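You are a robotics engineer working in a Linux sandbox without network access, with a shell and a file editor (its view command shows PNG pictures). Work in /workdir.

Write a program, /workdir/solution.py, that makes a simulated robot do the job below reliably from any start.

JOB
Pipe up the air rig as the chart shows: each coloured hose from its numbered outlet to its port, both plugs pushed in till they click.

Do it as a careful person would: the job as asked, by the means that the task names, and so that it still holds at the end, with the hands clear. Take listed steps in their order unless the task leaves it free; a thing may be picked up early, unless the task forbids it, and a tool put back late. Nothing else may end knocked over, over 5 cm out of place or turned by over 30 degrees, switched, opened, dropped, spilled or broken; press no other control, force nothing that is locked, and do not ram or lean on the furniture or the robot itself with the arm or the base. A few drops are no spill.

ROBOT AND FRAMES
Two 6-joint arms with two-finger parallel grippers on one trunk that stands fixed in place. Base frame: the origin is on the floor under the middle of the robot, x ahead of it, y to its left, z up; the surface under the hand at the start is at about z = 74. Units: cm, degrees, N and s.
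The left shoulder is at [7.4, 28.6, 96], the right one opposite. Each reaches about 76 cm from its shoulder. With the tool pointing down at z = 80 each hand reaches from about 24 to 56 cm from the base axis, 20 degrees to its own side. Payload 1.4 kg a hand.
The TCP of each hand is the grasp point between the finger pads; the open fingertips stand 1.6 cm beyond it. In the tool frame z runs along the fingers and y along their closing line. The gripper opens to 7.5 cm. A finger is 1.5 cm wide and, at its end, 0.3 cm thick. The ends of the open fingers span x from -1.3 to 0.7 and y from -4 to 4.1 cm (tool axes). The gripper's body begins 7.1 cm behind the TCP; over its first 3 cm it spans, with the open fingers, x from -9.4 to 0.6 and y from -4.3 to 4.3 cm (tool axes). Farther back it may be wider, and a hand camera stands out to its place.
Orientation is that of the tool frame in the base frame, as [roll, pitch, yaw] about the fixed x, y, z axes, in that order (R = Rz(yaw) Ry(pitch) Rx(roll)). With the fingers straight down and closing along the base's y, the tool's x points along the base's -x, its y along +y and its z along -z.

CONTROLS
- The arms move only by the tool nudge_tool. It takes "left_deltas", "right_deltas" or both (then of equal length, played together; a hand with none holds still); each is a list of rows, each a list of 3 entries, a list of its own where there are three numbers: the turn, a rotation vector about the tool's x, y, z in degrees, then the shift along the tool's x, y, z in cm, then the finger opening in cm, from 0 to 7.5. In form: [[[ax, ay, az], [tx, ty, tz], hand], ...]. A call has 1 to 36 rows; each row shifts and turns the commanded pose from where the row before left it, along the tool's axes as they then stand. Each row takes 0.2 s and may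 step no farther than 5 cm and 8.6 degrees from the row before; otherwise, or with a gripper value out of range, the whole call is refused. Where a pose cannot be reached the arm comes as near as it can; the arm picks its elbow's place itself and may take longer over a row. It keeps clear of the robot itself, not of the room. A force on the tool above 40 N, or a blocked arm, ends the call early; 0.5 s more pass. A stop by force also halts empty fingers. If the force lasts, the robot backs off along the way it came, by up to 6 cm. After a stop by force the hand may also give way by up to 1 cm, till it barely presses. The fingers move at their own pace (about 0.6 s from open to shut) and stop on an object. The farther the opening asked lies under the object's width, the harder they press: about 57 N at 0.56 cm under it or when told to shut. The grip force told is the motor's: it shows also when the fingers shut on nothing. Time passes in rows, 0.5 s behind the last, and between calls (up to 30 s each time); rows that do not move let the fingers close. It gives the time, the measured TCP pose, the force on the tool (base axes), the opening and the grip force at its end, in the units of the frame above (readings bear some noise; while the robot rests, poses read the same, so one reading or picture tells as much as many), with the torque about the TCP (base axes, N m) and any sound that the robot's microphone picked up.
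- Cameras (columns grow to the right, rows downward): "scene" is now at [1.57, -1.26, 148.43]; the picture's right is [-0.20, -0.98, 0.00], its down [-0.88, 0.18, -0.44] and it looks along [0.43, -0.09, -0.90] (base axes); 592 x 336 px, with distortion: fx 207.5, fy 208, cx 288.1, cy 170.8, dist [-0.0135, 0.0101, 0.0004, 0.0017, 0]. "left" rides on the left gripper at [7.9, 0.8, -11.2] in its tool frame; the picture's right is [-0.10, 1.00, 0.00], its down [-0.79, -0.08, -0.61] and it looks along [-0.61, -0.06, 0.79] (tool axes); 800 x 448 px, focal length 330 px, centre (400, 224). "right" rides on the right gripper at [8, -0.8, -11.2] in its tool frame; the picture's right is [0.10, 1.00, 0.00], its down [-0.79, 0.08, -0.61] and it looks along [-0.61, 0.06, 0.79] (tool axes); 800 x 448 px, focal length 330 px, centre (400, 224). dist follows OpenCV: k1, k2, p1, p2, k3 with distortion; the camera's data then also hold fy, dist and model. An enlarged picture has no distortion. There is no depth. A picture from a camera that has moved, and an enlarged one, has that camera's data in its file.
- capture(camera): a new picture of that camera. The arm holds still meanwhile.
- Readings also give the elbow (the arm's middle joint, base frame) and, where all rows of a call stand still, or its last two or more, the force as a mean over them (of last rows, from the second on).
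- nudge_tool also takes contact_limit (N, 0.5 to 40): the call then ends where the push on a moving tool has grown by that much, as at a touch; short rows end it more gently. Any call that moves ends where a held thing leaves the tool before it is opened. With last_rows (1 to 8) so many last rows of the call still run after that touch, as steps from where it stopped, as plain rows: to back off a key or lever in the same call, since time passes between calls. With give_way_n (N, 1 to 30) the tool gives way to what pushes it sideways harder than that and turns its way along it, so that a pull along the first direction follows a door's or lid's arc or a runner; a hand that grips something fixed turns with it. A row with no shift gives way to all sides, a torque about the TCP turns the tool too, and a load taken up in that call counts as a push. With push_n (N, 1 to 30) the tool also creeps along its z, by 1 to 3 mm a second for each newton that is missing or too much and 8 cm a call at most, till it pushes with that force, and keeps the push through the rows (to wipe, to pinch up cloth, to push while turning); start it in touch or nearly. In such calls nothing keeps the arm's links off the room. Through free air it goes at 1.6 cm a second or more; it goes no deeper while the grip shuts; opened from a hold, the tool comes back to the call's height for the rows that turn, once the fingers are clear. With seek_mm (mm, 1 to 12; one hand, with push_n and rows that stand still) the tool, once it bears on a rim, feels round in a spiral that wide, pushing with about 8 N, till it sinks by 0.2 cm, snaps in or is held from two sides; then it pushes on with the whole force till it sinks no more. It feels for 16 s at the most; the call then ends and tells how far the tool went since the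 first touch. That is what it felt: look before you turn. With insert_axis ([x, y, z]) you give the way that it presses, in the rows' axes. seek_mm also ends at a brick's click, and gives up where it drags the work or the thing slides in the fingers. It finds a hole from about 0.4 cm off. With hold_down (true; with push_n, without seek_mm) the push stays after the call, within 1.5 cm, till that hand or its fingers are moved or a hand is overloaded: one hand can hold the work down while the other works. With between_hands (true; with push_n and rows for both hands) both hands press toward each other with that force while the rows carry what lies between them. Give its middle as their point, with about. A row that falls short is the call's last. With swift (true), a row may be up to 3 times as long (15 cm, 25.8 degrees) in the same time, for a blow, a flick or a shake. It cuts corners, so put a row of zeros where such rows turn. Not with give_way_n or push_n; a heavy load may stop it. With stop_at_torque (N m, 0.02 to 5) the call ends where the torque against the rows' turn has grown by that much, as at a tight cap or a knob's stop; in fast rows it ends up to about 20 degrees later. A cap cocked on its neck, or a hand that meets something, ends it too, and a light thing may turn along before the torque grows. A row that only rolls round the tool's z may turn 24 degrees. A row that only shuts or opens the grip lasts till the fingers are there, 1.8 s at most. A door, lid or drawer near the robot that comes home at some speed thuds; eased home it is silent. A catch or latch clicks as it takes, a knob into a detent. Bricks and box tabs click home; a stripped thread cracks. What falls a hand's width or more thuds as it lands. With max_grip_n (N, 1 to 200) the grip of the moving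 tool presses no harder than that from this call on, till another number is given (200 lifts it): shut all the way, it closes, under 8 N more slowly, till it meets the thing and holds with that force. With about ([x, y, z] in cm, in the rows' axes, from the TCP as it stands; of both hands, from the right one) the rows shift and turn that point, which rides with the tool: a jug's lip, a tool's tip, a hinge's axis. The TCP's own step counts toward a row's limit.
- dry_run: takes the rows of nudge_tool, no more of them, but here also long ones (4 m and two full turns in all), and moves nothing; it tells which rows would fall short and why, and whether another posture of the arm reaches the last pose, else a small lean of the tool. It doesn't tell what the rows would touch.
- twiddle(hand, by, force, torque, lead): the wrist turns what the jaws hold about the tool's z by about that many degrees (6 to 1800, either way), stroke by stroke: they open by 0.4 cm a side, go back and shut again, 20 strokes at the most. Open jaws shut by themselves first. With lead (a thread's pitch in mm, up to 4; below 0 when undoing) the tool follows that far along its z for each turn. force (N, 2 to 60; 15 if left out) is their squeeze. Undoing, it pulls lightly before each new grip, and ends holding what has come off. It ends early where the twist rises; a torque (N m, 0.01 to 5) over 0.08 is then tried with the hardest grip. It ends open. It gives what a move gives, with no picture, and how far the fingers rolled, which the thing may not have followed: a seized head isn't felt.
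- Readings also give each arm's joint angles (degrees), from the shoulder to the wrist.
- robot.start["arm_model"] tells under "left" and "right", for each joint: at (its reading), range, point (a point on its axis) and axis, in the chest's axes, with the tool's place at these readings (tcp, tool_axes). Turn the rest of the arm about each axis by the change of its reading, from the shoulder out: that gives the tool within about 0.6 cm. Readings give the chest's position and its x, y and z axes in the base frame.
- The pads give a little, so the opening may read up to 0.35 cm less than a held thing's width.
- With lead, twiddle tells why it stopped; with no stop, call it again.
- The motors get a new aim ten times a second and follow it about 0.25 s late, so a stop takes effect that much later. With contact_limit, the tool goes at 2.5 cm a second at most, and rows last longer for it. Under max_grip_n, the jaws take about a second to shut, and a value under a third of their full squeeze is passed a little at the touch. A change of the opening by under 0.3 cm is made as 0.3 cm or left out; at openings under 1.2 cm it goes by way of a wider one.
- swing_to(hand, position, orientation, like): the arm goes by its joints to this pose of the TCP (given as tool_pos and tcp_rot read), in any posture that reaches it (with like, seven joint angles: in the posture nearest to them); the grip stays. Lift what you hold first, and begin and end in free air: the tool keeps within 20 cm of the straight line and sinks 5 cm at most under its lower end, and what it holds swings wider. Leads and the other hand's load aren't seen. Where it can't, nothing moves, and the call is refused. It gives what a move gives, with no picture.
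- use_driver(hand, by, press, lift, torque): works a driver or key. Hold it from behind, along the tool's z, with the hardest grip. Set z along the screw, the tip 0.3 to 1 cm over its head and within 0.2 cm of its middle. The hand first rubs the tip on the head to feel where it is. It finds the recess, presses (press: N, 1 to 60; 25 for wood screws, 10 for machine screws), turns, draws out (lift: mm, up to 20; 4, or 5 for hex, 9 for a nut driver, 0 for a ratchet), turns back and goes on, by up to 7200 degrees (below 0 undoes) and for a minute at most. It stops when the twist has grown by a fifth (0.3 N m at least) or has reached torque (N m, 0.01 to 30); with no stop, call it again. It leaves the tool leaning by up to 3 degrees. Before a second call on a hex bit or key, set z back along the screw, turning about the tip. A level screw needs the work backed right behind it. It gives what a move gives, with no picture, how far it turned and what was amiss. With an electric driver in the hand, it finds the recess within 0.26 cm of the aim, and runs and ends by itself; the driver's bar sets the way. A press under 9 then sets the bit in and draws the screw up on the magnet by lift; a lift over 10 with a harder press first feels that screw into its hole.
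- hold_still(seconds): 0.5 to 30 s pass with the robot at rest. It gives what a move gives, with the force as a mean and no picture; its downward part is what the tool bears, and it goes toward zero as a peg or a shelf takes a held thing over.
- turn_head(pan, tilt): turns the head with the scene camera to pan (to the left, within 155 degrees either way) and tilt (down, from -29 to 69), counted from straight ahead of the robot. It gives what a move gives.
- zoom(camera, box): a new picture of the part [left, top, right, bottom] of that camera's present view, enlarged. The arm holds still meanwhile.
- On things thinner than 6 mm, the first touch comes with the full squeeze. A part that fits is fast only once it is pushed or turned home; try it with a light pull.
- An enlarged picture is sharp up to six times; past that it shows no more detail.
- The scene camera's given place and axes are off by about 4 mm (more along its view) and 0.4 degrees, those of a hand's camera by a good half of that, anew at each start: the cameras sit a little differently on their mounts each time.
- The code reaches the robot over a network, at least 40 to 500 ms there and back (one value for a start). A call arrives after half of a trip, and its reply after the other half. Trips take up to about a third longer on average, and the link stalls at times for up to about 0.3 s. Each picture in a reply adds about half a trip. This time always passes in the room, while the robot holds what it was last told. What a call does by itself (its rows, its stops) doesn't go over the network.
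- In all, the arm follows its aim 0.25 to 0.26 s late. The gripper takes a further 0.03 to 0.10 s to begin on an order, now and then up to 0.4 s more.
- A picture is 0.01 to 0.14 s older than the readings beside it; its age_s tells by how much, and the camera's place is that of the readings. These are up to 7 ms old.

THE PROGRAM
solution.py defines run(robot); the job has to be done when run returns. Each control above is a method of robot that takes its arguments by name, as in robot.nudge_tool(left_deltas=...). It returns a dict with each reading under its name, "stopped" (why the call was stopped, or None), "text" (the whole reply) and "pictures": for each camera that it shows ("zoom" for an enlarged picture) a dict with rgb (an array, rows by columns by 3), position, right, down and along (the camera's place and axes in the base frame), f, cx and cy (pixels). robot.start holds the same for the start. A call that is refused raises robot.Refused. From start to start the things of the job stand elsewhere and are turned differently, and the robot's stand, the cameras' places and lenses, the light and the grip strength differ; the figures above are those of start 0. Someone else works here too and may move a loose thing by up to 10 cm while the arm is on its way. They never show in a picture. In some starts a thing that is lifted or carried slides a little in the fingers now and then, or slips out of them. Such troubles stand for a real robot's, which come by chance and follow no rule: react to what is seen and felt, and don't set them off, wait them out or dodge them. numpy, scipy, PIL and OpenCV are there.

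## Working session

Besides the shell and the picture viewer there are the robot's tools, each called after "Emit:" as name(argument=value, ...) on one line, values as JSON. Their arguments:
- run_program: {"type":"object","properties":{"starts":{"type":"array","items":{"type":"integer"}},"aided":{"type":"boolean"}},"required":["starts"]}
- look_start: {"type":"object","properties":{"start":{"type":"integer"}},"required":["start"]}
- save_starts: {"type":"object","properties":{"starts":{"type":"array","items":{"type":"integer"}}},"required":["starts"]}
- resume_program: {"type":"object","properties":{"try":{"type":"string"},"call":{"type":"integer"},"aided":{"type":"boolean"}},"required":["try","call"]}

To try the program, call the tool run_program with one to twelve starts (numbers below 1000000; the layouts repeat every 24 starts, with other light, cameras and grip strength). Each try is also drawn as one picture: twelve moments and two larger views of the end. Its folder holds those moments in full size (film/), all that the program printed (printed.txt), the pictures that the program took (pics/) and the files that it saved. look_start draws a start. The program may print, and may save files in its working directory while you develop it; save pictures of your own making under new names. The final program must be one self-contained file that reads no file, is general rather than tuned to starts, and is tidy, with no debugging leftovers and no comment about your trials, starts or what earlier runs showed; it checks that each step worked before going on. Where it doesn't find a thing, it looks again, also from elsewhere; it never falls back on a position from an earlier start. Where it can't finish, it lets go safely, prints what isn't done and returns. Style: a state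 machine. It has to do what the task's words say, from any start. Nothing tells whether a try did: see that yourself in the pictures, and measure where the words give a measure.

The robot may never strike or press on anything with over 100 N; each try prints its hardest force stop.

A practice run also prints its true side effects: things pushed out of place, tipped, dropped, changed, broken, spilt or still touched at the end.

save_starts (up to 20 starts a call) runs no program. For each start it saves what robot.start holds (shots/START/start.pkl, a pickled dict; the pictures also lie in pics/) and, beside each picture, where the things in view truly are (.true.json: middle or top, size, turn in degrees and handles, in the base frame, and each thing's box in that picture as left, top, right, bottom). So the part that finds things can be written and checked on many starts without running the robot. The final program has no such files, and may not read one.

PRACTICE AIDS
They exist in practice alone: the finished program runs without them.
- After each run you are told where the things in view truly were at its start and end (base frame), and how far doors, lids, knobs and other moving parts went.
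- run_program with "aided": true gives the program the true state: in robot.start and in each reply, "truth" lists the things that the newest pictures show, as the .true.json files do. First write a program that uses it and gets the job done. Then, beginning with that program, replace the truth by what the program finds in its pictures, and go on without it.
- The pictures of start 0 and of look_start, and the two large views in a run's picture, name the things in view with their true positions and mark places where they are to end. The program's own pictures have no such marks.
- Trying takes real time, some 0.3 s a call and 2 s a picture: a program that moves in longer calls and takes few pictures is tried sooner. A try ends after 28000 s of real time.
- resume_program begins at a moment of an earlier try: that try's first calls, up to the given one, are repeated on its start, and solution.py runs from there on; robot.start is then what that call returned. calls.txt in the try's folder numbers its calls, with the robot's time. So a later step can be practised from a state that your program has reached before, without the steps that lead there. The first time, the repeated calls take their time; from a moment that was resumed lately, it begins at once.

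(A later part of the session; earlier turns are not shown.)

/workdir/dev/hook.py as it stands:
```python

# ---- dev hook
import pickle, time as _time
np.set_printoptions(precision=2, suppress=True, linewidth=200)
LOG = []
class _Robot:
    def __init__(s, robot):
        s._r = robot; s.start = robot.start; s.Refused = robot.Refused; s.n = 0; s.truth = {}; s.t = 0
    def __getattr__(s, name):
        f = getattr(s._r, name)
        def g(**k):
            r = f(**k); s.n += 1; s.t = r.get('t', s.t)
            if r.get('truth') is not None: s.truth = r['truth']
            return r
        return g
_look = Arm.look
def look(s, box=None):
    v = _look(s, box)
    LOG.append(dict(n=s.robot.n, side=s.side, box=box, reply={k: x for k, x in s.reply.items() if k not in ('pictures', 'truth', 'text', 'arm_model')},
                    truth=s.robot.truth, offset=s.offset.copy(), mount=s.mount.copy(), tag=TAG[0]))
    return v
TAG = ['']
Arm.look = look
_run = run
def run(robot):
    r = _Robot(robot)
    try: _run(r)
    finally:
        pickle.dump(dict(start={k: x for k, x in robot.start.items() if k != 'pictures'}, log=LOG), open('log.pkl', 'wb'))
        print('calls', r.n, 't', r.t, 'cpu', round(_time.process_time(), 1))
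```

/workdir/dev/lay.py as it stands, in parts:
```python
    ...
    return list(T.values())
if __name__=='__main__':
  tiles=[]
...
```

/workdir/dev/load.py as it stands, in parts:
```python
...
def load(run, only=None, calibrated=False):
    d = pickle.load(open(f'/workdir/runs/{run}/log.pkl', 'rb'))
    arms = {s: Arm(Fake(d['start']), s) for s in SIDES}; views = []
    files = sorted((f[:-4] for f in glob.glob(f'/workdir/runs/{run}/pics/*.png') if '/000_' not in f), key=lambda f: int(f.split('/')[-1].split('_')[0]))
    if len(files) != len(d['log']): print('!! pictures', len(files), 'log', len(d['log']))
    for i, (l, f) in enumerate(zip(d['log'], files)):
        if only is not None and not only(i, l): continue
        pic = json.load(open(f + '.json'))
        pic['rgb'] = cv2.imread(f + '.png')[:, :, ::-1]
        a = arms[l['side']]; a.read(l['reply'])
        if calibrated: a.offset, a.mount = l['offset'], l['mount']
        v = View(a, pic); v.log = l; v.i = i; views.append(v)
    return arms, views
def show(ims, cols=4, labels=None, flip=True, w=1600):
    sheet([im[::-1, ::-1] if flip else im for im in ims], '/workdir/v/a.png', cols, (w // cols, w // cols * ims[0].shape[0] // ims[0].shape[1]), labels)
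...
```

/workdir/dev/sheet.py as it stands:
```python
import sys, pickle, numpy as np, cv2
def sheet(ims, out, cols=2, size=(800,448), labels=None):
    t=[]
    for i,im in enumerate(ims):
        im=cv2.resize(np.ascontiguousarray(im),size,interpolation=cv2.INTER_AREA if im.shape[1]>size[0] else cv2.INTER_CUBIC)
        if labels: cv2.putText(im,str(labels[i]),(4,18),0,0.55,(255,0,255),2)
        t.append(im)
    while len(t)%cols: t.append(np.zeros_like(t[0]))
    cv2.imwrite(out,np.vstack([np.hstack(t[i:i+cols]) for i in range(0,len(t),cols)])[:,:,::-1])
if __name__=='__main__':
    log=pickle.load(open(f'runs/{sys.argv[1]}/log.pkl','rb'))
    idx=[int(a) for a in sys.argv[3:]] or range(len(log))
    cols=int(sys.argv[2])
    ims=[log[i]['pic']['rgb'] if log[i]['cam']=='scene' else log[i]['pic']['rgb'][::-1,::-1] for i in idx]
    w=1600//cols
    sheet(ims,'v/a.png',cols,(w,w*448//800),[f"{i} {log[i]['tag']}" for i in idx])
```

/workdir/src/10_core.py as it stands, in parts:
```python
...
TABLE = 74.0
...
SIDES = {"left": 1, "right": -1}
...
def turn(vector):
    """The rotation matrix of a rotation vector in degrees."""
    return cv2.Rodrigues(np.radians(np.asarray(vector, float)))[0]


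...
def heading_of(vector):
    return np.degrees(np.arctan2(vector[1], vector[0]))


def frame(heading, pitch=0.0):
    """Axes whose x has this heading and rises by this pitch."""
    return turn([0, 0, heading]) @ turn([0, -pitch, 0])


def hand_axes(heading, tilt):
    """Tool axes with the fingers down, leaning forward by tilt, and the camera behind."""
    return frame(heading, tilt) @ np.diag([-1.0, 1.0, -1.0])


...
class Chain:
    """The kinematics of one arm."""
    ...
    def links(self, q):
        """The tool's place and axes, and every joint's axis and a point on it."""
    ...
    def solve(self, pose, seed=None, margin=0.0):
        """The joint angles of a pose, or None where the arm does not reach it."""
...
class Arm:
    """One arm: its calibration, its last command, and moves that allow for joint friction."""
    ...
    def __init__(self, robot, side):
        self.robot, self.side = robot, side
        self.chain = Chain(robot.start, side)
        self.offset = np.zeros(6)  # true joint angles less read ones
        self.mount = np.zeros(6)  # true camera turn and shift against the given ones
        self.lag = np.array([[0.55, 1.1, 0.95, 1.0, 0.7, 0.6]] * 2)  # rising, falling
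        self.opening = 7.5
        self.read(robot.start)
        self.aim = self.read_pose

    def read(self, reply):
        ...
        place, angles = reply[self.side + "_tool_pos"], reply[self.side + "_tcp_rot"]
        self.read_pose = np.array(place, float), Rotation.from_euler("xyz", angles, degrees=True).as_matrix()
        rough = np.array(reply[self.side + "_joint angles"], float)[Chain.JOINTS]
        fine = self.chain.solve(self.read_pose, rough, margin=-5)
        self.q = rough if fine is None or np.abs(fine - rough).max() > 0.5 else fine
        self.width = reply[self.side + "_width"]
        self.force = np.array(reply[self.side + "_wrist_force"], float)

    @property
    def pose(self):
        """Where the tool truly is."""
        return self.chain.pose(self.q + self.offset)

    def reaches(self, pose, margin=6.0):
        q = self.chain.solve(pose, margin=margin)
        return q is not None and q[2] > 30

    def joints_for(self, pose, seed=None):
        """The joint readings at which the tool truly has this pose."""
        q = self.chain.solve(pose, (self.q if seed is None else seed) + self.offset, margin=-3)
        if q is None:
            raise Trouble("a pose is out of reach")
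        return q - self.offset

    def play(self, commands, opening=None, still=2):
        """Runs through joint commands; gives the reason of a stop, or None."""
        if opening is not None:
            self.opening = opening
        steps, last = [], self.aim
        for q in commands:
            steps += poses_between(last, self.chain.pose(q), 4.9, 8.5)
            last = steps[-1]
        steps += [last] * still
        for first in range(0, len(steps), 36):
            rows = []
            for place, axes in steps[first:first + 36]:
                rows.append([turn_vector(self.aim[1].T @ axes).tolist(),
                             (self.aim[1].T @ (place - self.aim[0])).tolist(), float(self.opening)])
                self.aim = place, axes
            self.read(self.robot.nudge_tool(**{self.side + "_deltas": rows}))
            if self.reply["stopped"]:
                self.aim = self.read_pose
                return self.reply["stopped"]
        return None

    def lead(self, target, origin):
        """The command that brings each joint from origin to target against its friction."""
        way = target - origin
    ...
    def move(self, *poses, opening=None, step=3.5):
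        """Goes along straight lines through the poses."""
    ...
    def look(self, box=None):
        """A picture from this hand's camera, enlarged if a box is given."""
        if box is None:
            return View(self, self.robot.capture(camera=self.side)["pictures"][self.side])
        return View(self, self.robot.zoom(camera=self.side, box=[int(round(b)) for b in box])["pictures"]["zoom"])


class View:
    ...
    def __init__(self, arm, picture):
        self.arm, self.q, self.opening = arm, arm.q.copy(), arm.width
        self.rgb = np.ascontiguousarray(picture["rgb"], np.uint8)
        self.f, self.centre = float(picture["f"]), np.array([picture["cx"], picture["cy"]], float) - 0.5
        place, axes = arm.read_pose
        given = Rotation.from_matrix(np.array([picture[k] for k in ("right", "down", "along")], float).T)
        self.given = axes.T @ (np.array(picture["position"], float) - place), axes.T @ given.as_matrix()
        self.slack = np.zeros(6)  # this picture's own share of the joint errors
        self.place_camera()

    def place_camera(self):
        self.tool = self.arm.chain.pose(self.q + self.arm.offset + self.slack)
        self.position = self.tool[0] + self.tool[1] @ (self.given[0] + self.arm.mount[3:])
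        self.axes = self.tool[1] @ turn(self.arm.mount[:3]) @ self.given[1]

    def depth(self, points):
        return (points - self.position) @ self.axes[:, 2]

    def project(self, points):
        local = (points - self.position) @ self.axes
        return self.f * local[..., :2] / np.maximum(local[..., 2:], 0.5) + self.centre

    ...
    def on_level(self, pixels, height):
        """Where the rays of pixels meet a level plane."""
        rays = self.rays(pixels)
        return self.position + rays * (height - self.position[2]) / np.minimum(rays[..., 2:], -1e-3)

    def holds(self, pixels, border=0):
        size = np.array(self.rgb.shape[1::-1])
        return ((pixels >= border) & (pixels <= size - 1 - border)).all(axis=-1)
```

View /workdir/v/a.png

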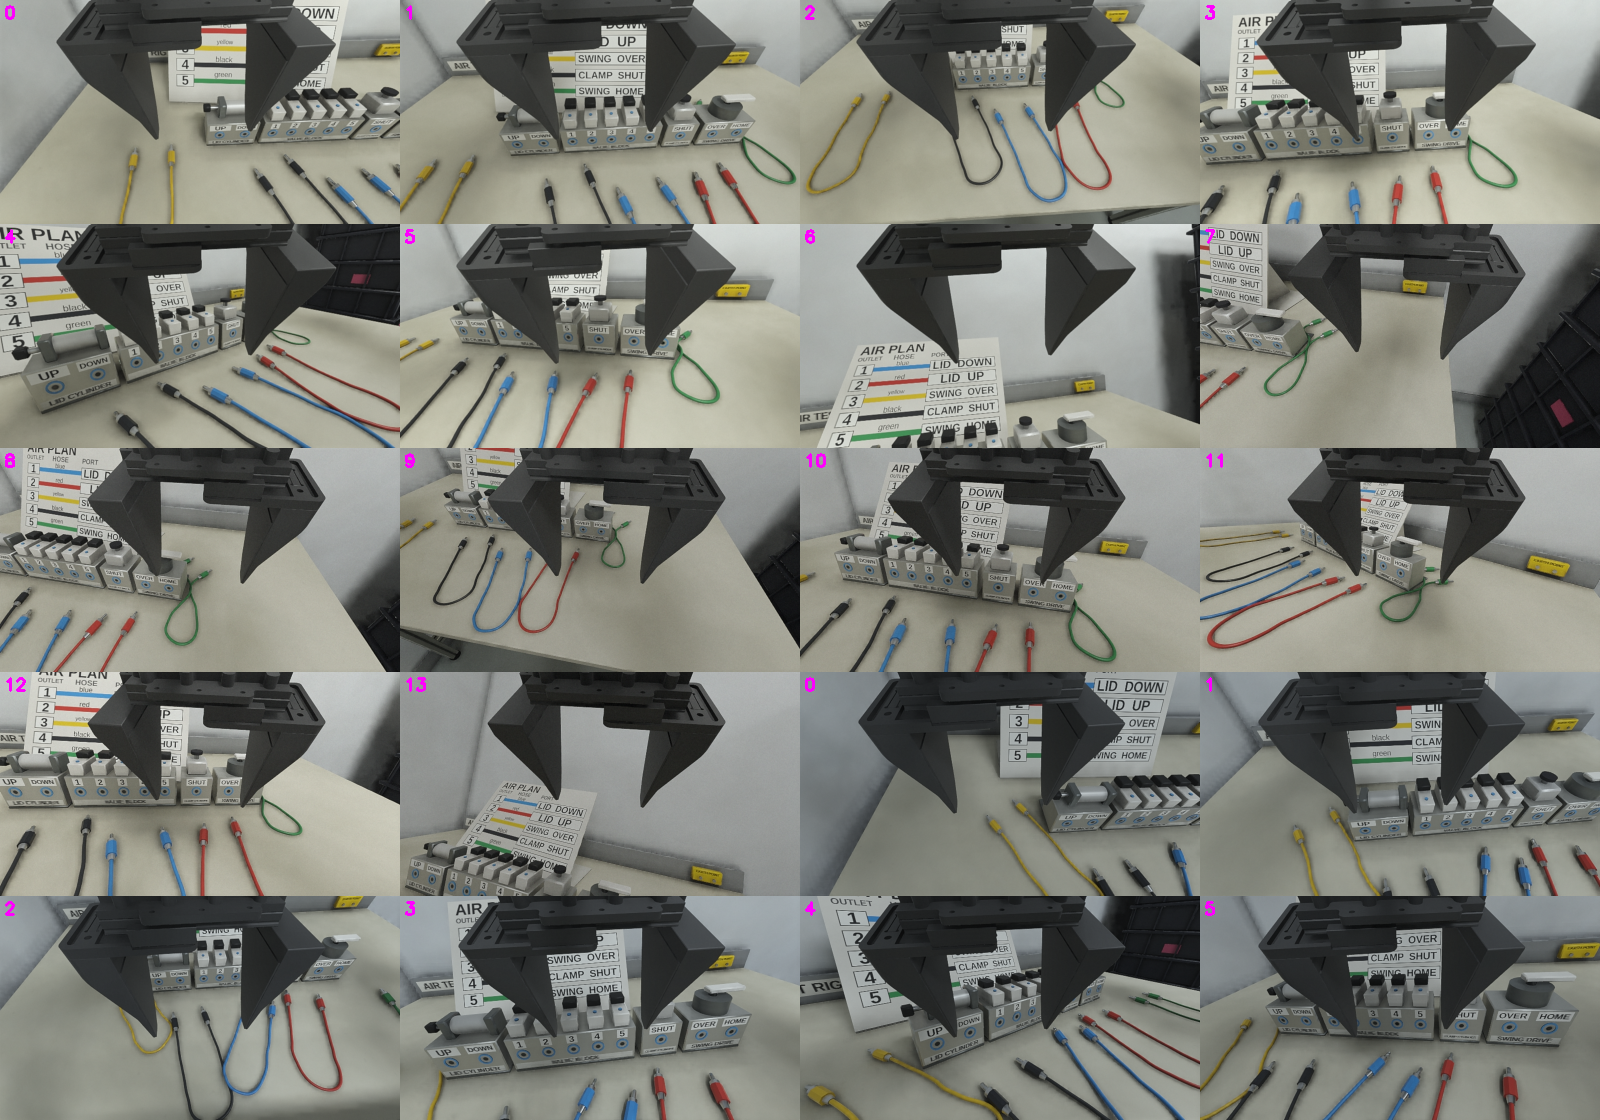

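```bash
cd /workdir; cat > dev/exp_geo.py <<'E'
def run(robot):
    arms = {s: Arm(robot, s) for s in SIDES}
    P = lambda x, y, z, h, t: (np.array([x, y, z], float), hand_axes(h, t))
    def zoom(a, X, k=6):
        v = a.look(); u = np.clip(v.project(np.array(X, float)), [400/k, 224/k], [800-400/k, 448-224/k]); a.look([u[0]-400/k, u[1]-224/k, u[0]+400/k, u[1]+224/k])
    for s, k in SIDES.items(): arms[s].move(P(27, 38*k, 97, 0, 5), opening=7.5)
    for s, k in SIDES.items():
        a = arms[s]
        for p in (P(42, 38*k, 94, 0, 10), P(42, 18*k, 94, 0, 15), P(40, 0, 89, 0, 28), P(38, 20*k, 87, -30*k, 30), P(38, -3*k, 87, 15*k, 25)):
            a.move(p); a.look()
        a.move(P(27, 38*k, 97, 0, 5))
    L, R = arms['left'], arms['right']
    R.offset = np.array([-0.5,1.35,-1.04,2.91,-0.25,0.76]); L.offset = np.array([-0.28,0.05,0.37,0,-0.66,0.18])
    X = [41.3, -28.0, 74.65]
    R.move(P(41.3, -28, 79, 0, -20)); zoom(R, X, 5)
    R.move(P(41.3, -28, 82, 45, 0), P(41.3, -25, 78.5, 90, 0)); zoom(R, X, 5)
    R.move(P(41.3, -29, 78.5, 90, 30)); zoom(R, X, 5)
    R.move(P(36, -20, 84, 45, 30), P(36, -6, 80, 0, 30), opening=3.0); R.look()
    L.move(P(36, 16, 92, -90, 45)); zoom(L, [34, -6, 83], 2); zoom(L, [36, -6, 80], 5)
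    L.move(P(38, 16, 85, -90, 45)); zoom(L, [34, -6, 84], 1.7)
    R.move(P(36, -6, 80, 90, 30)); zoom(L, [36, -6, 84], 1.7)
    R.play([], opening=0, still=5); R.look(); zoom(L, [36, -6, 84], 1.7)
    R.play([], opening=7.5, still=5); R.look()
E
cat src/10_core.py dev/exp_geo.py dev/hook.py > solution.py
```

```text
(no output)
```

Emit:
run_program(starts=[0], aided=true)

```text
start 0: the program ran to its end; ended at 65 s after 52 calls; force stops 0; side effects: none; picture: runs/017_start0/film.png
truly, at the start (base frame, cm): blue air hose middle [27.2, -10.3, 74.3]; blue hose plug middle [37.5, -4.2, 74.6], turned -77.0 degrees; blue hose plug middle [39.2, -11.2, 74.6], turned -77.0 degrees; red air hose middle [30.0, -24.5, 74.3]; red hose plug middle [41.3, -20.8, 74.6], turned -90.0 degrees; red hose plug middle [41.4, -28.0, 74.6], turned -90.0 degrees; yellow air hose middle [29.3, 15.0, 74.3]; yellow hose plug middle [42.3, 19.2, 74.6], turned -87.0 degrees; yellow hose plug middle [42.6, 12.0, 74.6], turned -87.0 degrees; black air hose middle [33.9, 1.0, 74.3]; black hose plug middle [44.9, 2.7, 74.6], turned -89.0 degrees; black hose plug middle [45.0, -4.5, 74.6], turned -89.0 degrees; green air hose middle [42.5, -37.7, 74.3]; green hose plug middle [56.1, -39.2, 74.6], turned -112.0 degrees; green hose plug middle [53.5, -45.9, 74.6], turned -112.0 degrees
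truly, at the end (base frame, cm): blue air hose middle [27.2, -10.3, 74.3]; blue hose plug middle [37.5, -4.2, 74.6], turned -77.0 degrees; blue hose plug middle [39.2, -11.2, 74.6], turned -77.0 degrees; red air hose middle [30.0, -24.5, 74.3]; red hose plug middle [41.3, -20.8, 74.6], turned -90.0 degrees; red hose plug middle [41.4, -28.0, 74.6], turned -90.0 degrees; yellow air hose middle [29.3, 15.0, 74.3]; yellow hose plug middle [42.3, 19.2, 74.6], turned -87.0 degrees; yellow hose plug middle [42.6, 12.0, 74.6], turned -87.0 degrees; black air hose middle [33.9, 1.0, 74.3]; black hose plug middle [44.9, 2.7, 74.6], turned -89.0 degrees; black hose plug middle [45.0, -4.5, 74.6], turned -89.0 degrees; green air hose middle [42.5, -37.7, 74.3]; air chart middle [70.8, 1.1, 87.3], turned -96.0 degrees
calls 52 t 64.4 cpu 1.0
```

```bash
cd /workdir/dev; python -c "
from load import *
a,V=load('017_start0'); Z=[v for v in V if v.log['box'] is not None]; show([v.rgb for v in Z],2,[v.i for v in Z])"
```

```text
(no output)
```

View /workdir/v/a.png

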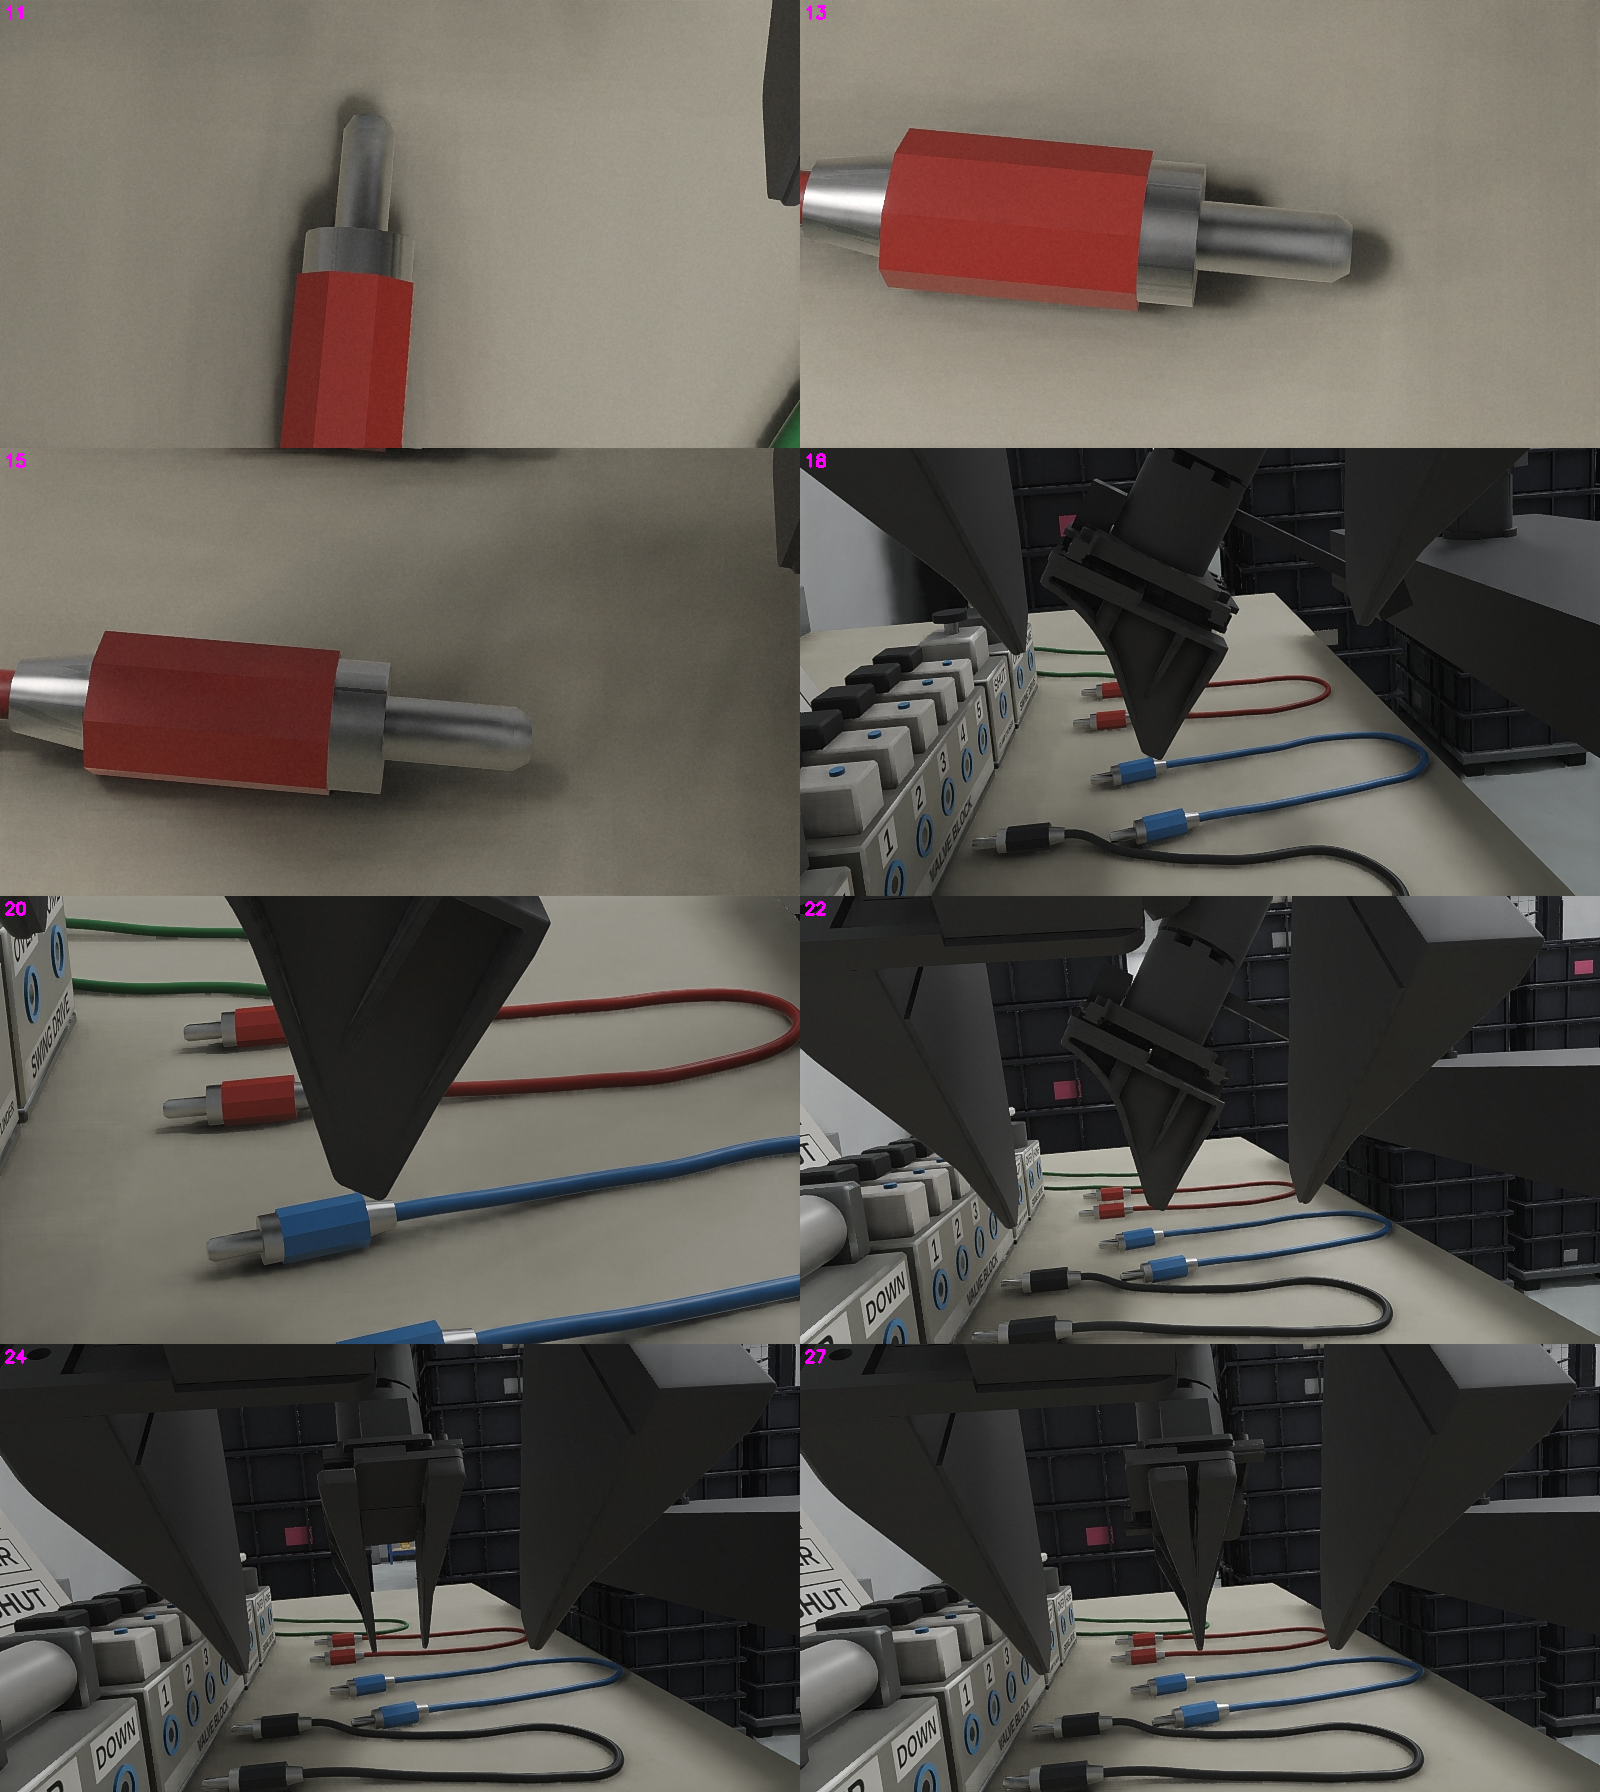

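```bash
cd /workdir; cat > src/20_rig.py <<'E'

# ---------------------------------------------------------------- the rig

class Rig:
    """The rig's place, and the calibration of both arms on the blue rings of its sockets."""
    SOCKETS = {"LID UP": 18.2, "LID DOWN": 13.2, "1": 7.6, "2": 3.8, "3": 0.0, "4": -3.8, "5": -7.6,
               "CLAMP SHUT": -13.8, "SWING OVER": -20.4, "SWING HOME": -25.4}  # leftward from outlet 3
    HEIGHT = TABLE + 3.6
    PRIOR = np.r_[[1.5, 2.0, 2.0, 2.5, 2.0, 2.0], [0.2] * 3, [0.15] * 3]

    def __init__(self, arms):
        self.arms = arms
        self.place = None  # x, y and heading at the ring of outlet 3
        self.sightings = []  # (view, socket names, pixels)

    @property
    def axes(self):
        """Into the face, to the left and up."""
        return frame(self.place[2])

    def point(self, local):
        return np.array([self.place[0], self.place[1], self.HEIGHT]) + np.asarray(local, float) @ self.axes.T

    def local(self, points):
        return (points - self.point([0, 0, 0])) @ self.axes

    def socket(self, name):
        return self.point([0, self.SOCKETS[name], 0])

    def find(self, view):
        """Adds a view whose rings alone tell which socket is which; says whether they do."""
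        pixels = ring_blobs(view)
        names = self.name_rings(view.on_level(pixels, self.HEIGHT)) if len(pixels) >= 6 else {}
        if not names:
            return False
        pixels = pixels[list(names.values())]
        if self.place is None:
            offsets = np.array([self.SOCKETS[name] for name in names])
            x, y, _ = view.on_level(pixels, self.HEIGHT).mean(axis=0)
            self.place = np.array([x, y - offsets.mean(), 0.0])
        self.sightings.append((view, list(names), pixels))
        self.calibrate()
        self.sightings.pop()
        return self.add(view, reach=1.0)

    def name_rings(self, points):
        """Socket names for ring places, by their spacing; nothing unless one naming is clearly best."""
        offsets = np.array(list(self.SOCKETS.values()))
        namings = {}
        for i, j in itertools.permutations(range(len(points)), 2):
            line = points[i] - points[j]
            length = np.linalg.norm(line)
            if length < 8 or abs(heading_of(line) - 90) > 35:
                continue
            along, beside = (points - points[j]) @ line / length, np.cross(points - points[j], line)[:, 2] / length
            for a, b in itertools.combinations(offsets, 2):
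                if 0.75 < length / (a - b) < 1.33:
                    miss = np.hypot(along * (a - b) / length + b - offsets[:, None], beside)
                    pairs = tuple((s, miss[s].argmin()) for s in np.flatnonzero(miss.min(axis=1) < 0.5))
                    namings[pairs] = len(pairs)
        best = max(namings, key=namings.get, default=())
        rival = max((n for pairs, n in namings.items() if len(set(pairs) & set(best)) < 2), default=0)
        if len(best) < 6 or rival >= len(best):
            return {}
        return {list(self.SOCKETS)[s]: i for s, i in best}

    def add(self, view, names=SOCKETS, reach=0.6):
        """Measures the rings near where they are expected, and calibrates anew."""
        view.place_camera()
        seen = {name: self.measure_ring(view, name, reach) for name in names}
        seen = {name: pixel for name, pixel in seen.items() if pixel is not None}
        if len(seen) < 2:
            return False
        self.sightings.append((view, list(seen), np.array(list(seen.values()))))
        self.calibrate()
        return True

    def face_patch(self, view, name, half, cell):
        """The picture of the face round a socket as seen from straight ahead, or None."""
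        ticks = np.arange(-round(half / cell), round(half / cell) + 1) * cell
        left, up = np.meshgrid(ticks, ticks)
        pixels = view.project(self.point(np.dstack([0 * left, left + self.SOCKETS[name], up])))
        if not view.holds(pixels[len(ticks) // 2, len(ticks) // 2], 8):
            return None
        return view.sample(pixels)

    def measure_ring(self, view, name, reach):
        """The pixel of a ring's middle, or None where it is not plainly seen."""
        cell = 0.04
        sight = self.socket(name) - view.position
        distance = np.linalg.norm(sight)
        if distance > 55 or sight @ self.axes[:, 0] < 0.45 * distance:
            return None
        patch = self.face_patch(view, name, 1.2 + reach, cell)
        if patch is None:
            return None
        radius = np.hypot(*np.mgrid[-30:31, -30:31]) * cell
        blur = 0.9 * distance / view.f / cell
        ring = cv2.GaussianBlur(np.float32((radius > 0.75) & (radius < 1.0)), (0, 0), blur)
        score = cv2.matchTemplate(np.clip(blueness(patch), 0, 0.4), ring, cv2.TM_CCOEFF_NORMED)
        peak = peak_of(score)
        if peak is None or score.max() < 0.75:
            return None
        left, up = (peak - (len(score) - 1) / 2) * cell
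        return view.project(self.point([0, left + self.SOCKETS[name], up]))

    def calibrate(self):
        """Fits the rig's place, the joint offsets and the camera mounts to all the rings seen."""
        arms = list(self.arms.values())
        prior = np.r_[self.PRIOR, self.PRIOR, 100.0, 100.0, 10.0]
        for _ in range(4):
            state = np.concatenate([np.r_[arm.offset, arm.mount] for arm in arms] + [self.place])
            normal = np.diag(prior ** -2.0)
            pull = -normal @ np.r_[state[:24], 0, 0, state[26]]
            for view, names, pixels in self.sightings:
                points = np.array([self.socket(name) for name in names])
                view.slack = np.zeros(6)
                view.place_camera()
                miss = (pixels - view.project(points)).ravel()
                by_arm, by_point = view.slopes(points)
                slopes = np.zeros((len(miss), 27))
                slopes[:, 12 * arms.index(view.arm):][:, :12] = by_arm
                slopes[:, 24:26] = by_point[:, :, :2].reshape(-1, 2)
                swing = np.cross(UP, points - self.point([0, 0, 0])) * np.pi / 180
                slopes[:, 26] = np.einsum("nij,nj->ni", by_point, swing).ravel()
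                loose = 0.1 ** 2 * by_arm[:, :6] @ by_arm[:, :6].T
                noise = np.full(len(miss), (0.25 * view.f / 330) ** 2)
                left_over = noise * np.linalg.solve(loose + np.diag(noise), miss)
                weight = np.linalg.inv(loose + np.diag(noise + 0.25 * left_over ** 2))
                normal += slopes.T @ weight @ slopes
                pull += slopes.T @ weight @ miss
                view.slack = 0.1 ** 2 * by_arm[:, :6].T @ weight @ miss
            change = np.linalg.solve(normal, pull)
            state += change
            for k, arm in enumerate(arms):
                arm.offset, arm.mount = state[12 * k:12 * k + 6], state[12 * k + 6:12 * k + 12]
            self.place = state[24:]
            if np.abs(change).max() < 0.01:
                break
        for view, _, _ in self.sightings:
            view.place_camera()


def blueness(rgb):
    return (rgb[..., 2] - rgb[..., 0]) / (rgb[..., 2] + rgb[..., 0] + 0.1)


def peak_of(score):
    """The column and row of a map's highest point, or None where that is at its edge."""
    row, column = np.unravel_index(score.argmax(), score.shape)
    if not (0 < row < score.shape[0] - 1 and 0 < column < score.shape[1] - 1):
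        return None
    lines = score[row, column - 1:column + 2], score[row - 1:row + 2, column]
    return np.array([column, row]) + [(a - c) / (2 * (a - 2 * b + c) - 1e-9) for a, b, c in lines]


def ring_blobs(view):
    """The pixels of all blue rings in a picture."""
    blue = cv2.resize(blueness(view.colours), None, fx=3, fy=3, interpolation=cv2.INTER_CUBIC)
    found = []
    for threshold in (0.08, 0.13, 0.19):
        contours, nesting = cv2.findContours(np.uint8(blue > threshold), cv2.RETR_CCOMP, cv2.CHAIN_APPROX_NONE)
        for index, inner in enumerate(contours):
            parent = nesting[0][index][3]
            if parent < 0 or len(inner) < 20:
                continue
            outer = contours[parent]
            middle, size, _ = cv2.fitEllipse(outer)
            pixel = (np.array(middle) + 0.5) / 3 - 0.5
            area = cv2.contourArea(outer)
            if (abs(area / (np.pi / 4 * size[0] * size[1] + 1) - 1) < 0.05 and cv2.contourArea(inner) > 0.15 * area
                    and all(np.linalg.norm(pixel - other) > 4 for other in found)):
                found.append(pixel)
    return np.array(found).reshape(-1, 2)

E
python - <<'E'
s=open('/workdir/src/10_core.py').read()
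s=s.replace("""        self.opening = 7.5
        self.read""","""        self.opening = 7.5
        self.gains = np.ones(3)  # take the colour cast out of its pictures
        self.read""")
s=s.replace("""        self.rgb = np.ascontiguousarray(picture["rgb"], np.uint8)
""","""        self.rgb = np.ascontiguousarray(picture["rgb"], np.uint8)
        self.smooth = None
""")
s=s.replace("""    def depth(self, points):""","""    @property
    def colours(self):
        \"\"\"The picture from 0 to 1, without its colour cast and with less grain.\"\"\"
        if self.smooth is None:
            self.smooth = cv2.GaussianBlur(np.float32(self.rgb * self.arm.gains / 255), (0, 0), 0.6)
        return self.smooth

    def sample(self, pixels, picture=None):
        \"\"\"The picture's values at a two-dimensional array of pixels.\"\"\"
        picture = self.colours if picture is None else picture
        return cv2.remap(picture, np.float32(pixels), None, cv2.INTER_LINEAR, borderMode=cv2.BORDER_REPLICATE)

    def balance(self):
        \"\"\"Sets the camera's gains by the bench top, which fills the near half of this picture.\"\"\"
        bench = np.median(self.rgb[:170, 100:700].reshape(-1, 3), axis=0)
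        self.arm.gains = BENCH_TINT * bench.mean() / bench
        self.smooth = None

    def slopes(self, points):
        \"\"\"How the pixels of points change with the arm's offsets and mount, and with the points.\"\"\"
        local = (points - self.position) @ self.axes
        by_local = np.zeros((len(points), 2, 3))
        by_local[:, 0, 0] = by_local[:, 1, 1] = self.f / local[:, 2]
        by_local[:, :, 2] = -self.f * local[:, :2] / local[:, 2:] ** 2
        by_point = by_local @ self.axes.T
        _, tool, axes, pivots = self.arm.chain.links(self.q + self.arm.offset)
        axes, pivots = np.vstack([axes, tool.T]), np.vstack([pivots, [self.position] * 3])
        swings = np.cross(axes, points[:, None] - pivots) * np.pi / 180
        moves = np.concatenate([swings, np.broadcast_to(tool.T, (len(points), 3, 3))], axis=1)
        return -np.einsum("nij,nkj->nik", by_point, moves).reshape(-1, 12), by_point

    def depth(self, points):""")
s=s.replace("""UP = np""","""BENCH_TINT = np.array([1.05, 1.02, 0.93])
UP = np""")
open('/workdir/src/10_core.py','w').write(s)
E
cd dev; cat > t_cal.py <<'E'
from load import *
import time
def calib(run, only=None, quiet=False):
    arms,V=load(run); rig=Rig(arms)
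    for s in SIDES:
        W=[v for v in V if v.arm.side==s and v.log['box'] is None][:6]
        W[0].balance()
        for v in W: v.smooth=None
        first=None; info=''
        for v in sorted(W,key=lambda v:-len(ring_blobs(v))):
            v.place_camera()
            if rig.find(v): first=v; break
        if first is None: print(run,s,'NOT FOUND',[len(ring_blobs(v)) for v in W]); continue
        for v in sorted(W,key=lambda v:np.linalg.norm(v.q-first.q))[1:]: rig.add(v,reach=1.5)
        if not quiet: print(run,s,[len(ring_blobs(v)) for v in W],[(v.i,len(n)) for v,n,p in rig.sightings if v.arm.side==s],arms[s].gains)
    for v in V: v.place_camera()
    return arms,V,rig
if __name__=='__main__':
  for run in ['017_start0']+[f'016_start{n}' for n in range(1,13)]:
    t=time.time(); arms,V,rig=calib(run)
    r=np.concatenate([(p-v.project(np.array([rig.socket(k) for k in n]))).ravel() for v,n,p in rig.sightings])
    print('   rig',rig.place,'rms %.2f max %.2f'%(r.std(),abs(r).max()),'slack',np.std([v.slack for v,_,_ in rig.sightings],0),*[a.offset for a in arms.values()],'%.1fs'%(time.time()-t))
E
python t_cal.py
```

```text
017_start0 left [4, 8, 10, 6, 8, 2] [(2, 10), (4, 8), (1, 5), (3, 4)] [1.   0.99 1.01]
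017_start0 right [6, 10, 10, 7, 9, 4] [(6, 8), (7, 10), (5, 2), (10, 2), (9, 9), (8, 7)] [1. 1. 1.]
   rig [47.86 -5.33 -1.7 ] rms 0.05 max 0.23 slack [0.07 0.04 0.06 0.05 0.04 0.03] [ 0.82  0.48 -0.38  0.1  -0.8  -0.58] [-1.87  0.42 -0.2   3.25 -0.29  1.28] 1.0s
016_start1 left [7, 10, 7, 10, 7, 9] [(1, 7), (2, 6), (3, 10), (5, 9), (4, 5)] [1.04 0.99 0.97]
016_start1 right [4, 9, 7, 10, 8, 9] [(10, 10), (12, 9), (8, 5), (9, 6), (11, 6)] [1. 1. 1.]
   rig [46.63  7.35  2.31] rms 0.06 max 0.20 slack [0.06 0.07 0.05 0.06 0.1  0.04] [-3.09 -0.68  1.91  3.68 -2.41  0.11] [ 1.73  0.7  -0.25  1.08 -1.42  2.45] 1.0s
016_start2 left [6, 9, 6, 10, 7, 9] [(3, 10), (5, 9), (1, 7), (2, 7), (4, 6)] [0.96 1.   1.05]
016_start2 right [4, 8, 7, 10, 6, 9] [(10, 10), (12, 9), (8, 5), (9, 6), (11, 5)] [0.99 1.   1.01]
   rig [47.61  5.54  0.14] rms 0.06 max 0.18 slack [0.09 0.08 0.06 0.03 0.11 0.04] [-1.29  0.19  0.5   1.58 -2.61  1.47] [ 0.14 -0.09  0.68  0.9   0.24  1.97] 0.8s
016_start3 left [7, 10, 6, 10, 9, 7] [(1, 10), (2, 6), (3, 10), (0, 6), (5, 8), (4, 9)] [0.98 0.99 1.03]
016_start3 right [4, 9, 5, 10, 3, 6] [(10, 10), (12, 9), (8, 8), (9, 3), (7, 2), (11, 4)] [1. 1. 1.]
   rig [53.87  9.81 -0.74] rms 0.98 max 9.44 slack [0.06 0.05 0.04 0.02 0.08 0.05] [ 0.8  -0.11  0.12 -1.6   0.9   3.51] [-0.91  0.82 -1.18  1.08 -0.46 -0.37] 0.8s
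016_start4 left [6, 10, 7, 10, 8, 9] [(1, 7), (2, 7), (3, 10), (5, 9), (4, 7)] [1.01 1.   0.99]
016_start4 right [4, 9, 7, 10, 8, 9] [(10, 10), (12, 9), (8, 5), (9, 6), (11, 5)] [1.02 1.   0.98]
   rig [48.77  4.53 -1.88] rms 0.05 max 0.20 slack [0.09 0.06 0.06 0.04 0.08 0.05] [ 1.15  0.17  0.03 -2.94 -0.93 -1.9 ] [-1.79  0.32 -0.31  1.73 -0.02  1.58] 0.7s
016_start5 left [5, 9, 6, 10, 5, 8] [(3, 10), (5, 9), (1, 6), (2, 6), (4, 5)] [1.02 0.99 0.99]
016_start5 right [6, 10, 5, 10, 4, 8] [(8, 6), (9, 7), (10, 10), (12, 10), (11, 4)] [1.07 0.99 0.94]
   rig [47.53  0.03 -0.18] rms 0.98 max 9.73 slack [0.09 0.05 0.05 0.03 0.06 0.04] [-0.68  0.14  0.25  0.87 -3.11  2.4 ] [-0.02 -0.16  0.53  1.55  0.94 -4.47] 0.6s
016_start6 left [8, 10, 6, 10, 8, 8] [(1, 10), (2, 6), (3, 10), (0, 6), (5, 8), (4, 8)] [1.02 0.99 0.99]
016_start6 right [4, 9, 5, 10, 3, 7] [(10, 10), (12, 7), (8, 7), (9, 3), (7, 2), (11, 3)] [0.97 1.01 1.03]
   rig [53.09  9.11 -1.43] rms 0.06 max 0.27 slack [0.08 0.05 0.05 0.03 0.09 0.05] [ 0.9   0.39 -0.57  0.81 -1.03  3.24] [-1.07 -0.27  0.93  1.52  1.28 -0.46] 0.7s
016_start7 left [8, 10, 5, 9, 7, 7] [(1, 10), (2, 5), (3, 10), (0, 6), (5, 7), (4, 7)] [1.   0.98 1.02]
016_start7 right [4, 9, 5, 10, 3, 7] [(10, 10), (12, 9), (8, 6), (9, 2), (11, 3)] [1.01 0.99 1.  ]
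   rig [52.85 16.65  1.48] rms 0.07 max 0.35 slack [0.11 0.05 0.06 0.04 0.06 0.03] [-1.71  0.35  0.16  1.16 -0.54  2.26] [ 1.42  0.35 -0.97 -0.31 -0.11 -3.75] 0.7s
016_start8 left [7, 10, 6, 9, 6, 7] [(1, 9), (2, 5), (3, 10), (0, 4), (5, 7), (4, 6)] [1.06 0.99 0.95]
016_start8 right [6, 8, 5, 8, 3, 7] [(8, 8), (9, 3), (10, 10), (7, 3), (12, 8), (11, 3)] [1.01 1.01 0.98]
   rig [52.59  4.65 -1.06] rms 0.05 max 0.19 slack [0.08 0.05 0.06 0.04 0.07 0.03] [ 1.02  0.35 -0.59  1.41  0.18  1.  ] [-1.15  0.33 -0.13  3.07 -0.52 -0.43] 0.7s
016_start9 left [6, 9, 5, 10, 5, 8] [(3, 10), (5, 8), (1, 8), (2, 5), (0, 3), (4, 6)] [1.   0.99 1.  ]
016_start9 right [7, 10, 5, 9, 4, 8] [(8, 10), (9, 4), (10, 10), (7, 3), (12, 9), (11, 5)] [1.03 0.99 0.98]
   rig [53.48 -1.13 -2.05] rms 1.25 max 11.97 slack [0.07 0.05 0.04 0.03 0.06 0.04] [ 1.71 -0.03 -0.11 -2.28 -0.73  0.66] [-2.07  0.38 -0.17  2.31  0.54  0.09] 0.6s
016_start10 left [7, 10, 5, 9, 5, 7] [(1, 9), (2, 5), (3, 10), (0, 4), (5, 8), (4, 6)] [0.95 1.   1.07]
016_start10 right [6, 10, 6, 10, 5, 9] [(8, 8), (9, 5), (10, 10), (7, 3), (12, 9), (11, 5)] [0.94 1.01 1.06]
   rig [53.93  7.59  2.06] rms 0.05 max 0.26 slack [0.06 0.05 0.06 0.05 0.07 0.03] [-1.93  0.08  0.12  1.2   1.09 -2.74] [ 1.82  0.23 -0.82 -3.59 -1.29 -1.89] 0.7s
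016_start11 left [6, 9, 6, 10, 7, 9] [(3, 10), (5, 10), (1, 7), (2, 7), (4, 6)] [0.99 0.99 1.03]
016_start11 right [4, 8, 7, 10, 6, 9] [(10, 10), (12, 9), (8, 5), (9, 6), (11, 5)] [1.04 0.99 0.97]
   rig [47.34  5.27 -0.65] rms 1.31 max 14.68 slack [0.06 0.06 0.05 0.03 0.07 0.02] [ 0.68  0.05 -0.02  2.1   0.9   0.06] [-0.29  0.21  0.25  2.55  0.76  1.79] 0.6s
016_start12 left [8, 10, 5, 10, 7, 8] [(1, 10), (2, 6), (3, 10), (0, 7), (5, 8), (4, 8)] [0.93 0.99 1.1 ]
016_start12 right [3, 8, 6, 9, 2, 7] [(10, 10), (12, 7), (8, 6), (9, 2), (11, 2)] [0.98 0.99 1.04]
   rig [52.63 15.57 -0.23] rms 2.68 max 24.14 slack [0.07 0.06 0.05 0.03 0.04 0.04] [-0.42  0.18  0.82  0.75 -0.39  3.17] [-0.9   0.33  0.14  1.83 -1.96  0.2 ] 0.6s
```

```bash
cd /workdir/dev; cat > t_model.py <<'E'
from t_cal import *
import os
if not os.path.exists('sight.pkl'):
    D={}
    for run in ['017_start0']+[f'016_start{n}' for n in range(1,13)]:
        arms,V,rig=calib(run,quiet=True); S=[]
        for v,n,p in rig.sightings:
            ok=np.linalg.norm(p-v.project(np.array([rig.socket(k) for k in n])),axis=1)<0.6
            if ok.sum()>=3: S.append((v.arm.side,v.q,v.given,v.f,v.centre,np.array([list(Rig.SOCKETS).index(k) for k in n])[ok],p[ok]))
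        D[run]=(S,{s:arms[s].chain for s in arms},rig.place)
    pickle.dump({k:(a,c) for k,(a,b,c) in D.items()},open('sight.pkl','wb'))
D=pickle.load(open('sight.pkl','rb')); Y=np.array(list(Rig.SOCKETS.values()))
def fit(run,sig,slack=0.0):
    S,place=D[run]; st=pickle.load(open(f'/workdir/runs/{run}/log.pkl','rb'))['start']; ch={s:Chain(st,s) for s in SIDES}
    names=list(sig); sizes=[len(sig[k]) for k in names]; pri=np.concatenate([sig[k] for k in names]); N=len(pri)
    def unpack(x): return dict(zip(names,np.split(x,np.cumsum(sizes)[:-1])))
    def res(x,raw=False):
        out=[]; P={'left':unpack(x[:N]),'right':unpack(x[N:2*N])}; r=x[2*N:]
        for s,q,g,f,c,k,p in S:
            a=P[s]; pl,R,ax,pt=ch[s].links(q+a['off'])
            if 'grav' in a:
                G=np.array([ax[j]@np.cross(((pt[3]+pt[5])/2 if j<3 else pt[5]+R[:,2]*5)-pt[j],[0,0,-1]) for j in range(6)])/30
                pl,R,ax,pt=ch[s].links(q+a['off']+a['grav']*G)
            C=pl+R@(g[0]+a['mt'])+a.get('base',0); A=R@turn(a['mr'])@g[1]
            X=np.c_[0*k,Y[k],0*k]@frame(r[2]).T+[r[0],r[1],77.6]; L=(X-C)@A; u=L[:,:2]/L[:,2:]
            u=u*(1+a.get('k1',0)*(u**2).sum(1,keepdims=True))
            out.append((f*(1+a.get('f',0))*u+c+a.get('c',0)-p).ravel())
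        o=np.concatenate(out)
        return o if raw else np.r_[o/0.5,x[:2*N]/np.r_[pri,pri]]
    s=least_squares(res,np.r_[np.zeros(2*N),place],x_scale='jac'); x=s.x
    return res(x,True).std(),x[2*N:],unpack(x[:N]),unpack(x[N:2*N])
base=dict(off=[.6,1,1,2.5,2,2.],mr=[.2]*3,mt=[.15]*3)
for name,extra in dict(base={},f=dict(f=[.02]),fck=dict(f=[.02],c=[3.,3],k1=[.02]),grav=dict(grav=[1e-3,2,2,2,2,2.]),b=dict(base=[.5]*3)).items():
    R=[fit(run,{**base,**extra}) for run in list(D)[:8]]
    print(name,np.array([r[0] for r in R]),'yaw',np.array([r[1][2] for r in R]))
    for k in extra: print('   ',k,*[np.round(r[i][k],3) for r in R[:4] for i in (2,3)])
E
time python t_model.py
```

```text
base [0.41 0.49 0.47 0.52 0.62 0.56 0.51 0.52] yaw [-0.81  1.26  0.3  -1.47 -2.09 -0.23 -1.39  0.45]
f [0.4  0.5  0.46 0.52 0.63 0.56 0.52 0.54] yaw [-0.77  1.15  0.24 -1.55 -2.16 -0.26 -1.33  0.39]
    f [-0.02] [-0.] [0.01] [-0.01] [-0.] [-0.01] [-0.01] [-0.02]
fck [0.4  0.47 0.45 0.49 0.61 0.54 0.48 0.53] yaw [-0.77  1.16  0.23 -1.51 -2.09 -0.33 -1.25  0.37]
    f [-0.02] [-0.] [0.01] [-0.01] [-0.01] [-0.01] [-0.01] [-0.02]
    c [-0.45 -0.91] [ 1.83 -1.31] [-1.94 -3.56] [ 1.83 -4.11] [-1.75 -2.5 ] [ 1.36 -3.47] [-2.24 -3.91] [-0.24 -0.48]
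    k1 [-0.] [-0.] [-0.] [-0.] [-0.] [0.] [-0.] [-0.01]
grav [0.26 0.31 0.31 0.29 0.31 0.37 0.35 0.3 ] yaw [-0.87  1.25  0.32 -1.37 -2.01  0.37 -1.21  1.05]
    grav [0.   0.64 0.74 1.89 6.12 0.  ] [ 0.    0.66 -0.45  2.74  3.37  0.  ] [ 0.    0.57  0.89  1.13 -0.56  0.  ] [ 0.    0.77  0.76  1.18  1.35 -0.  ] [-0.    0.73 -0.07  1.73  2.09  0.  ] [-0.    0.82 -0.5   0.86  3.05  0.  ] [ 0.    1.1  -1.7   1.79 -0.02 -0.  ] [ 0.    0.91 -0.99  1.92  0.48  0.  ]
b [0.29 0.46 0.43 0.46 0.51 0.41 0.48 0.48] yaw [-0.01  0.21 -0.28 -0.23 -0.84 -0.15 -0.68  0.36]
    base [-0.52  0.73  0.35] [ 0.52 -0.73  0.42] [0.57 0.05 0.39] [-0.57 -0.05  1.12] [0.32 0.25 1.02] [-0.32 -0.25  0.98] [-0.64 -0.26  1.  ] [0.64 0.26 0.86]
real	0m26.516s
user	0m26.196s
sys	0m0.427s
```

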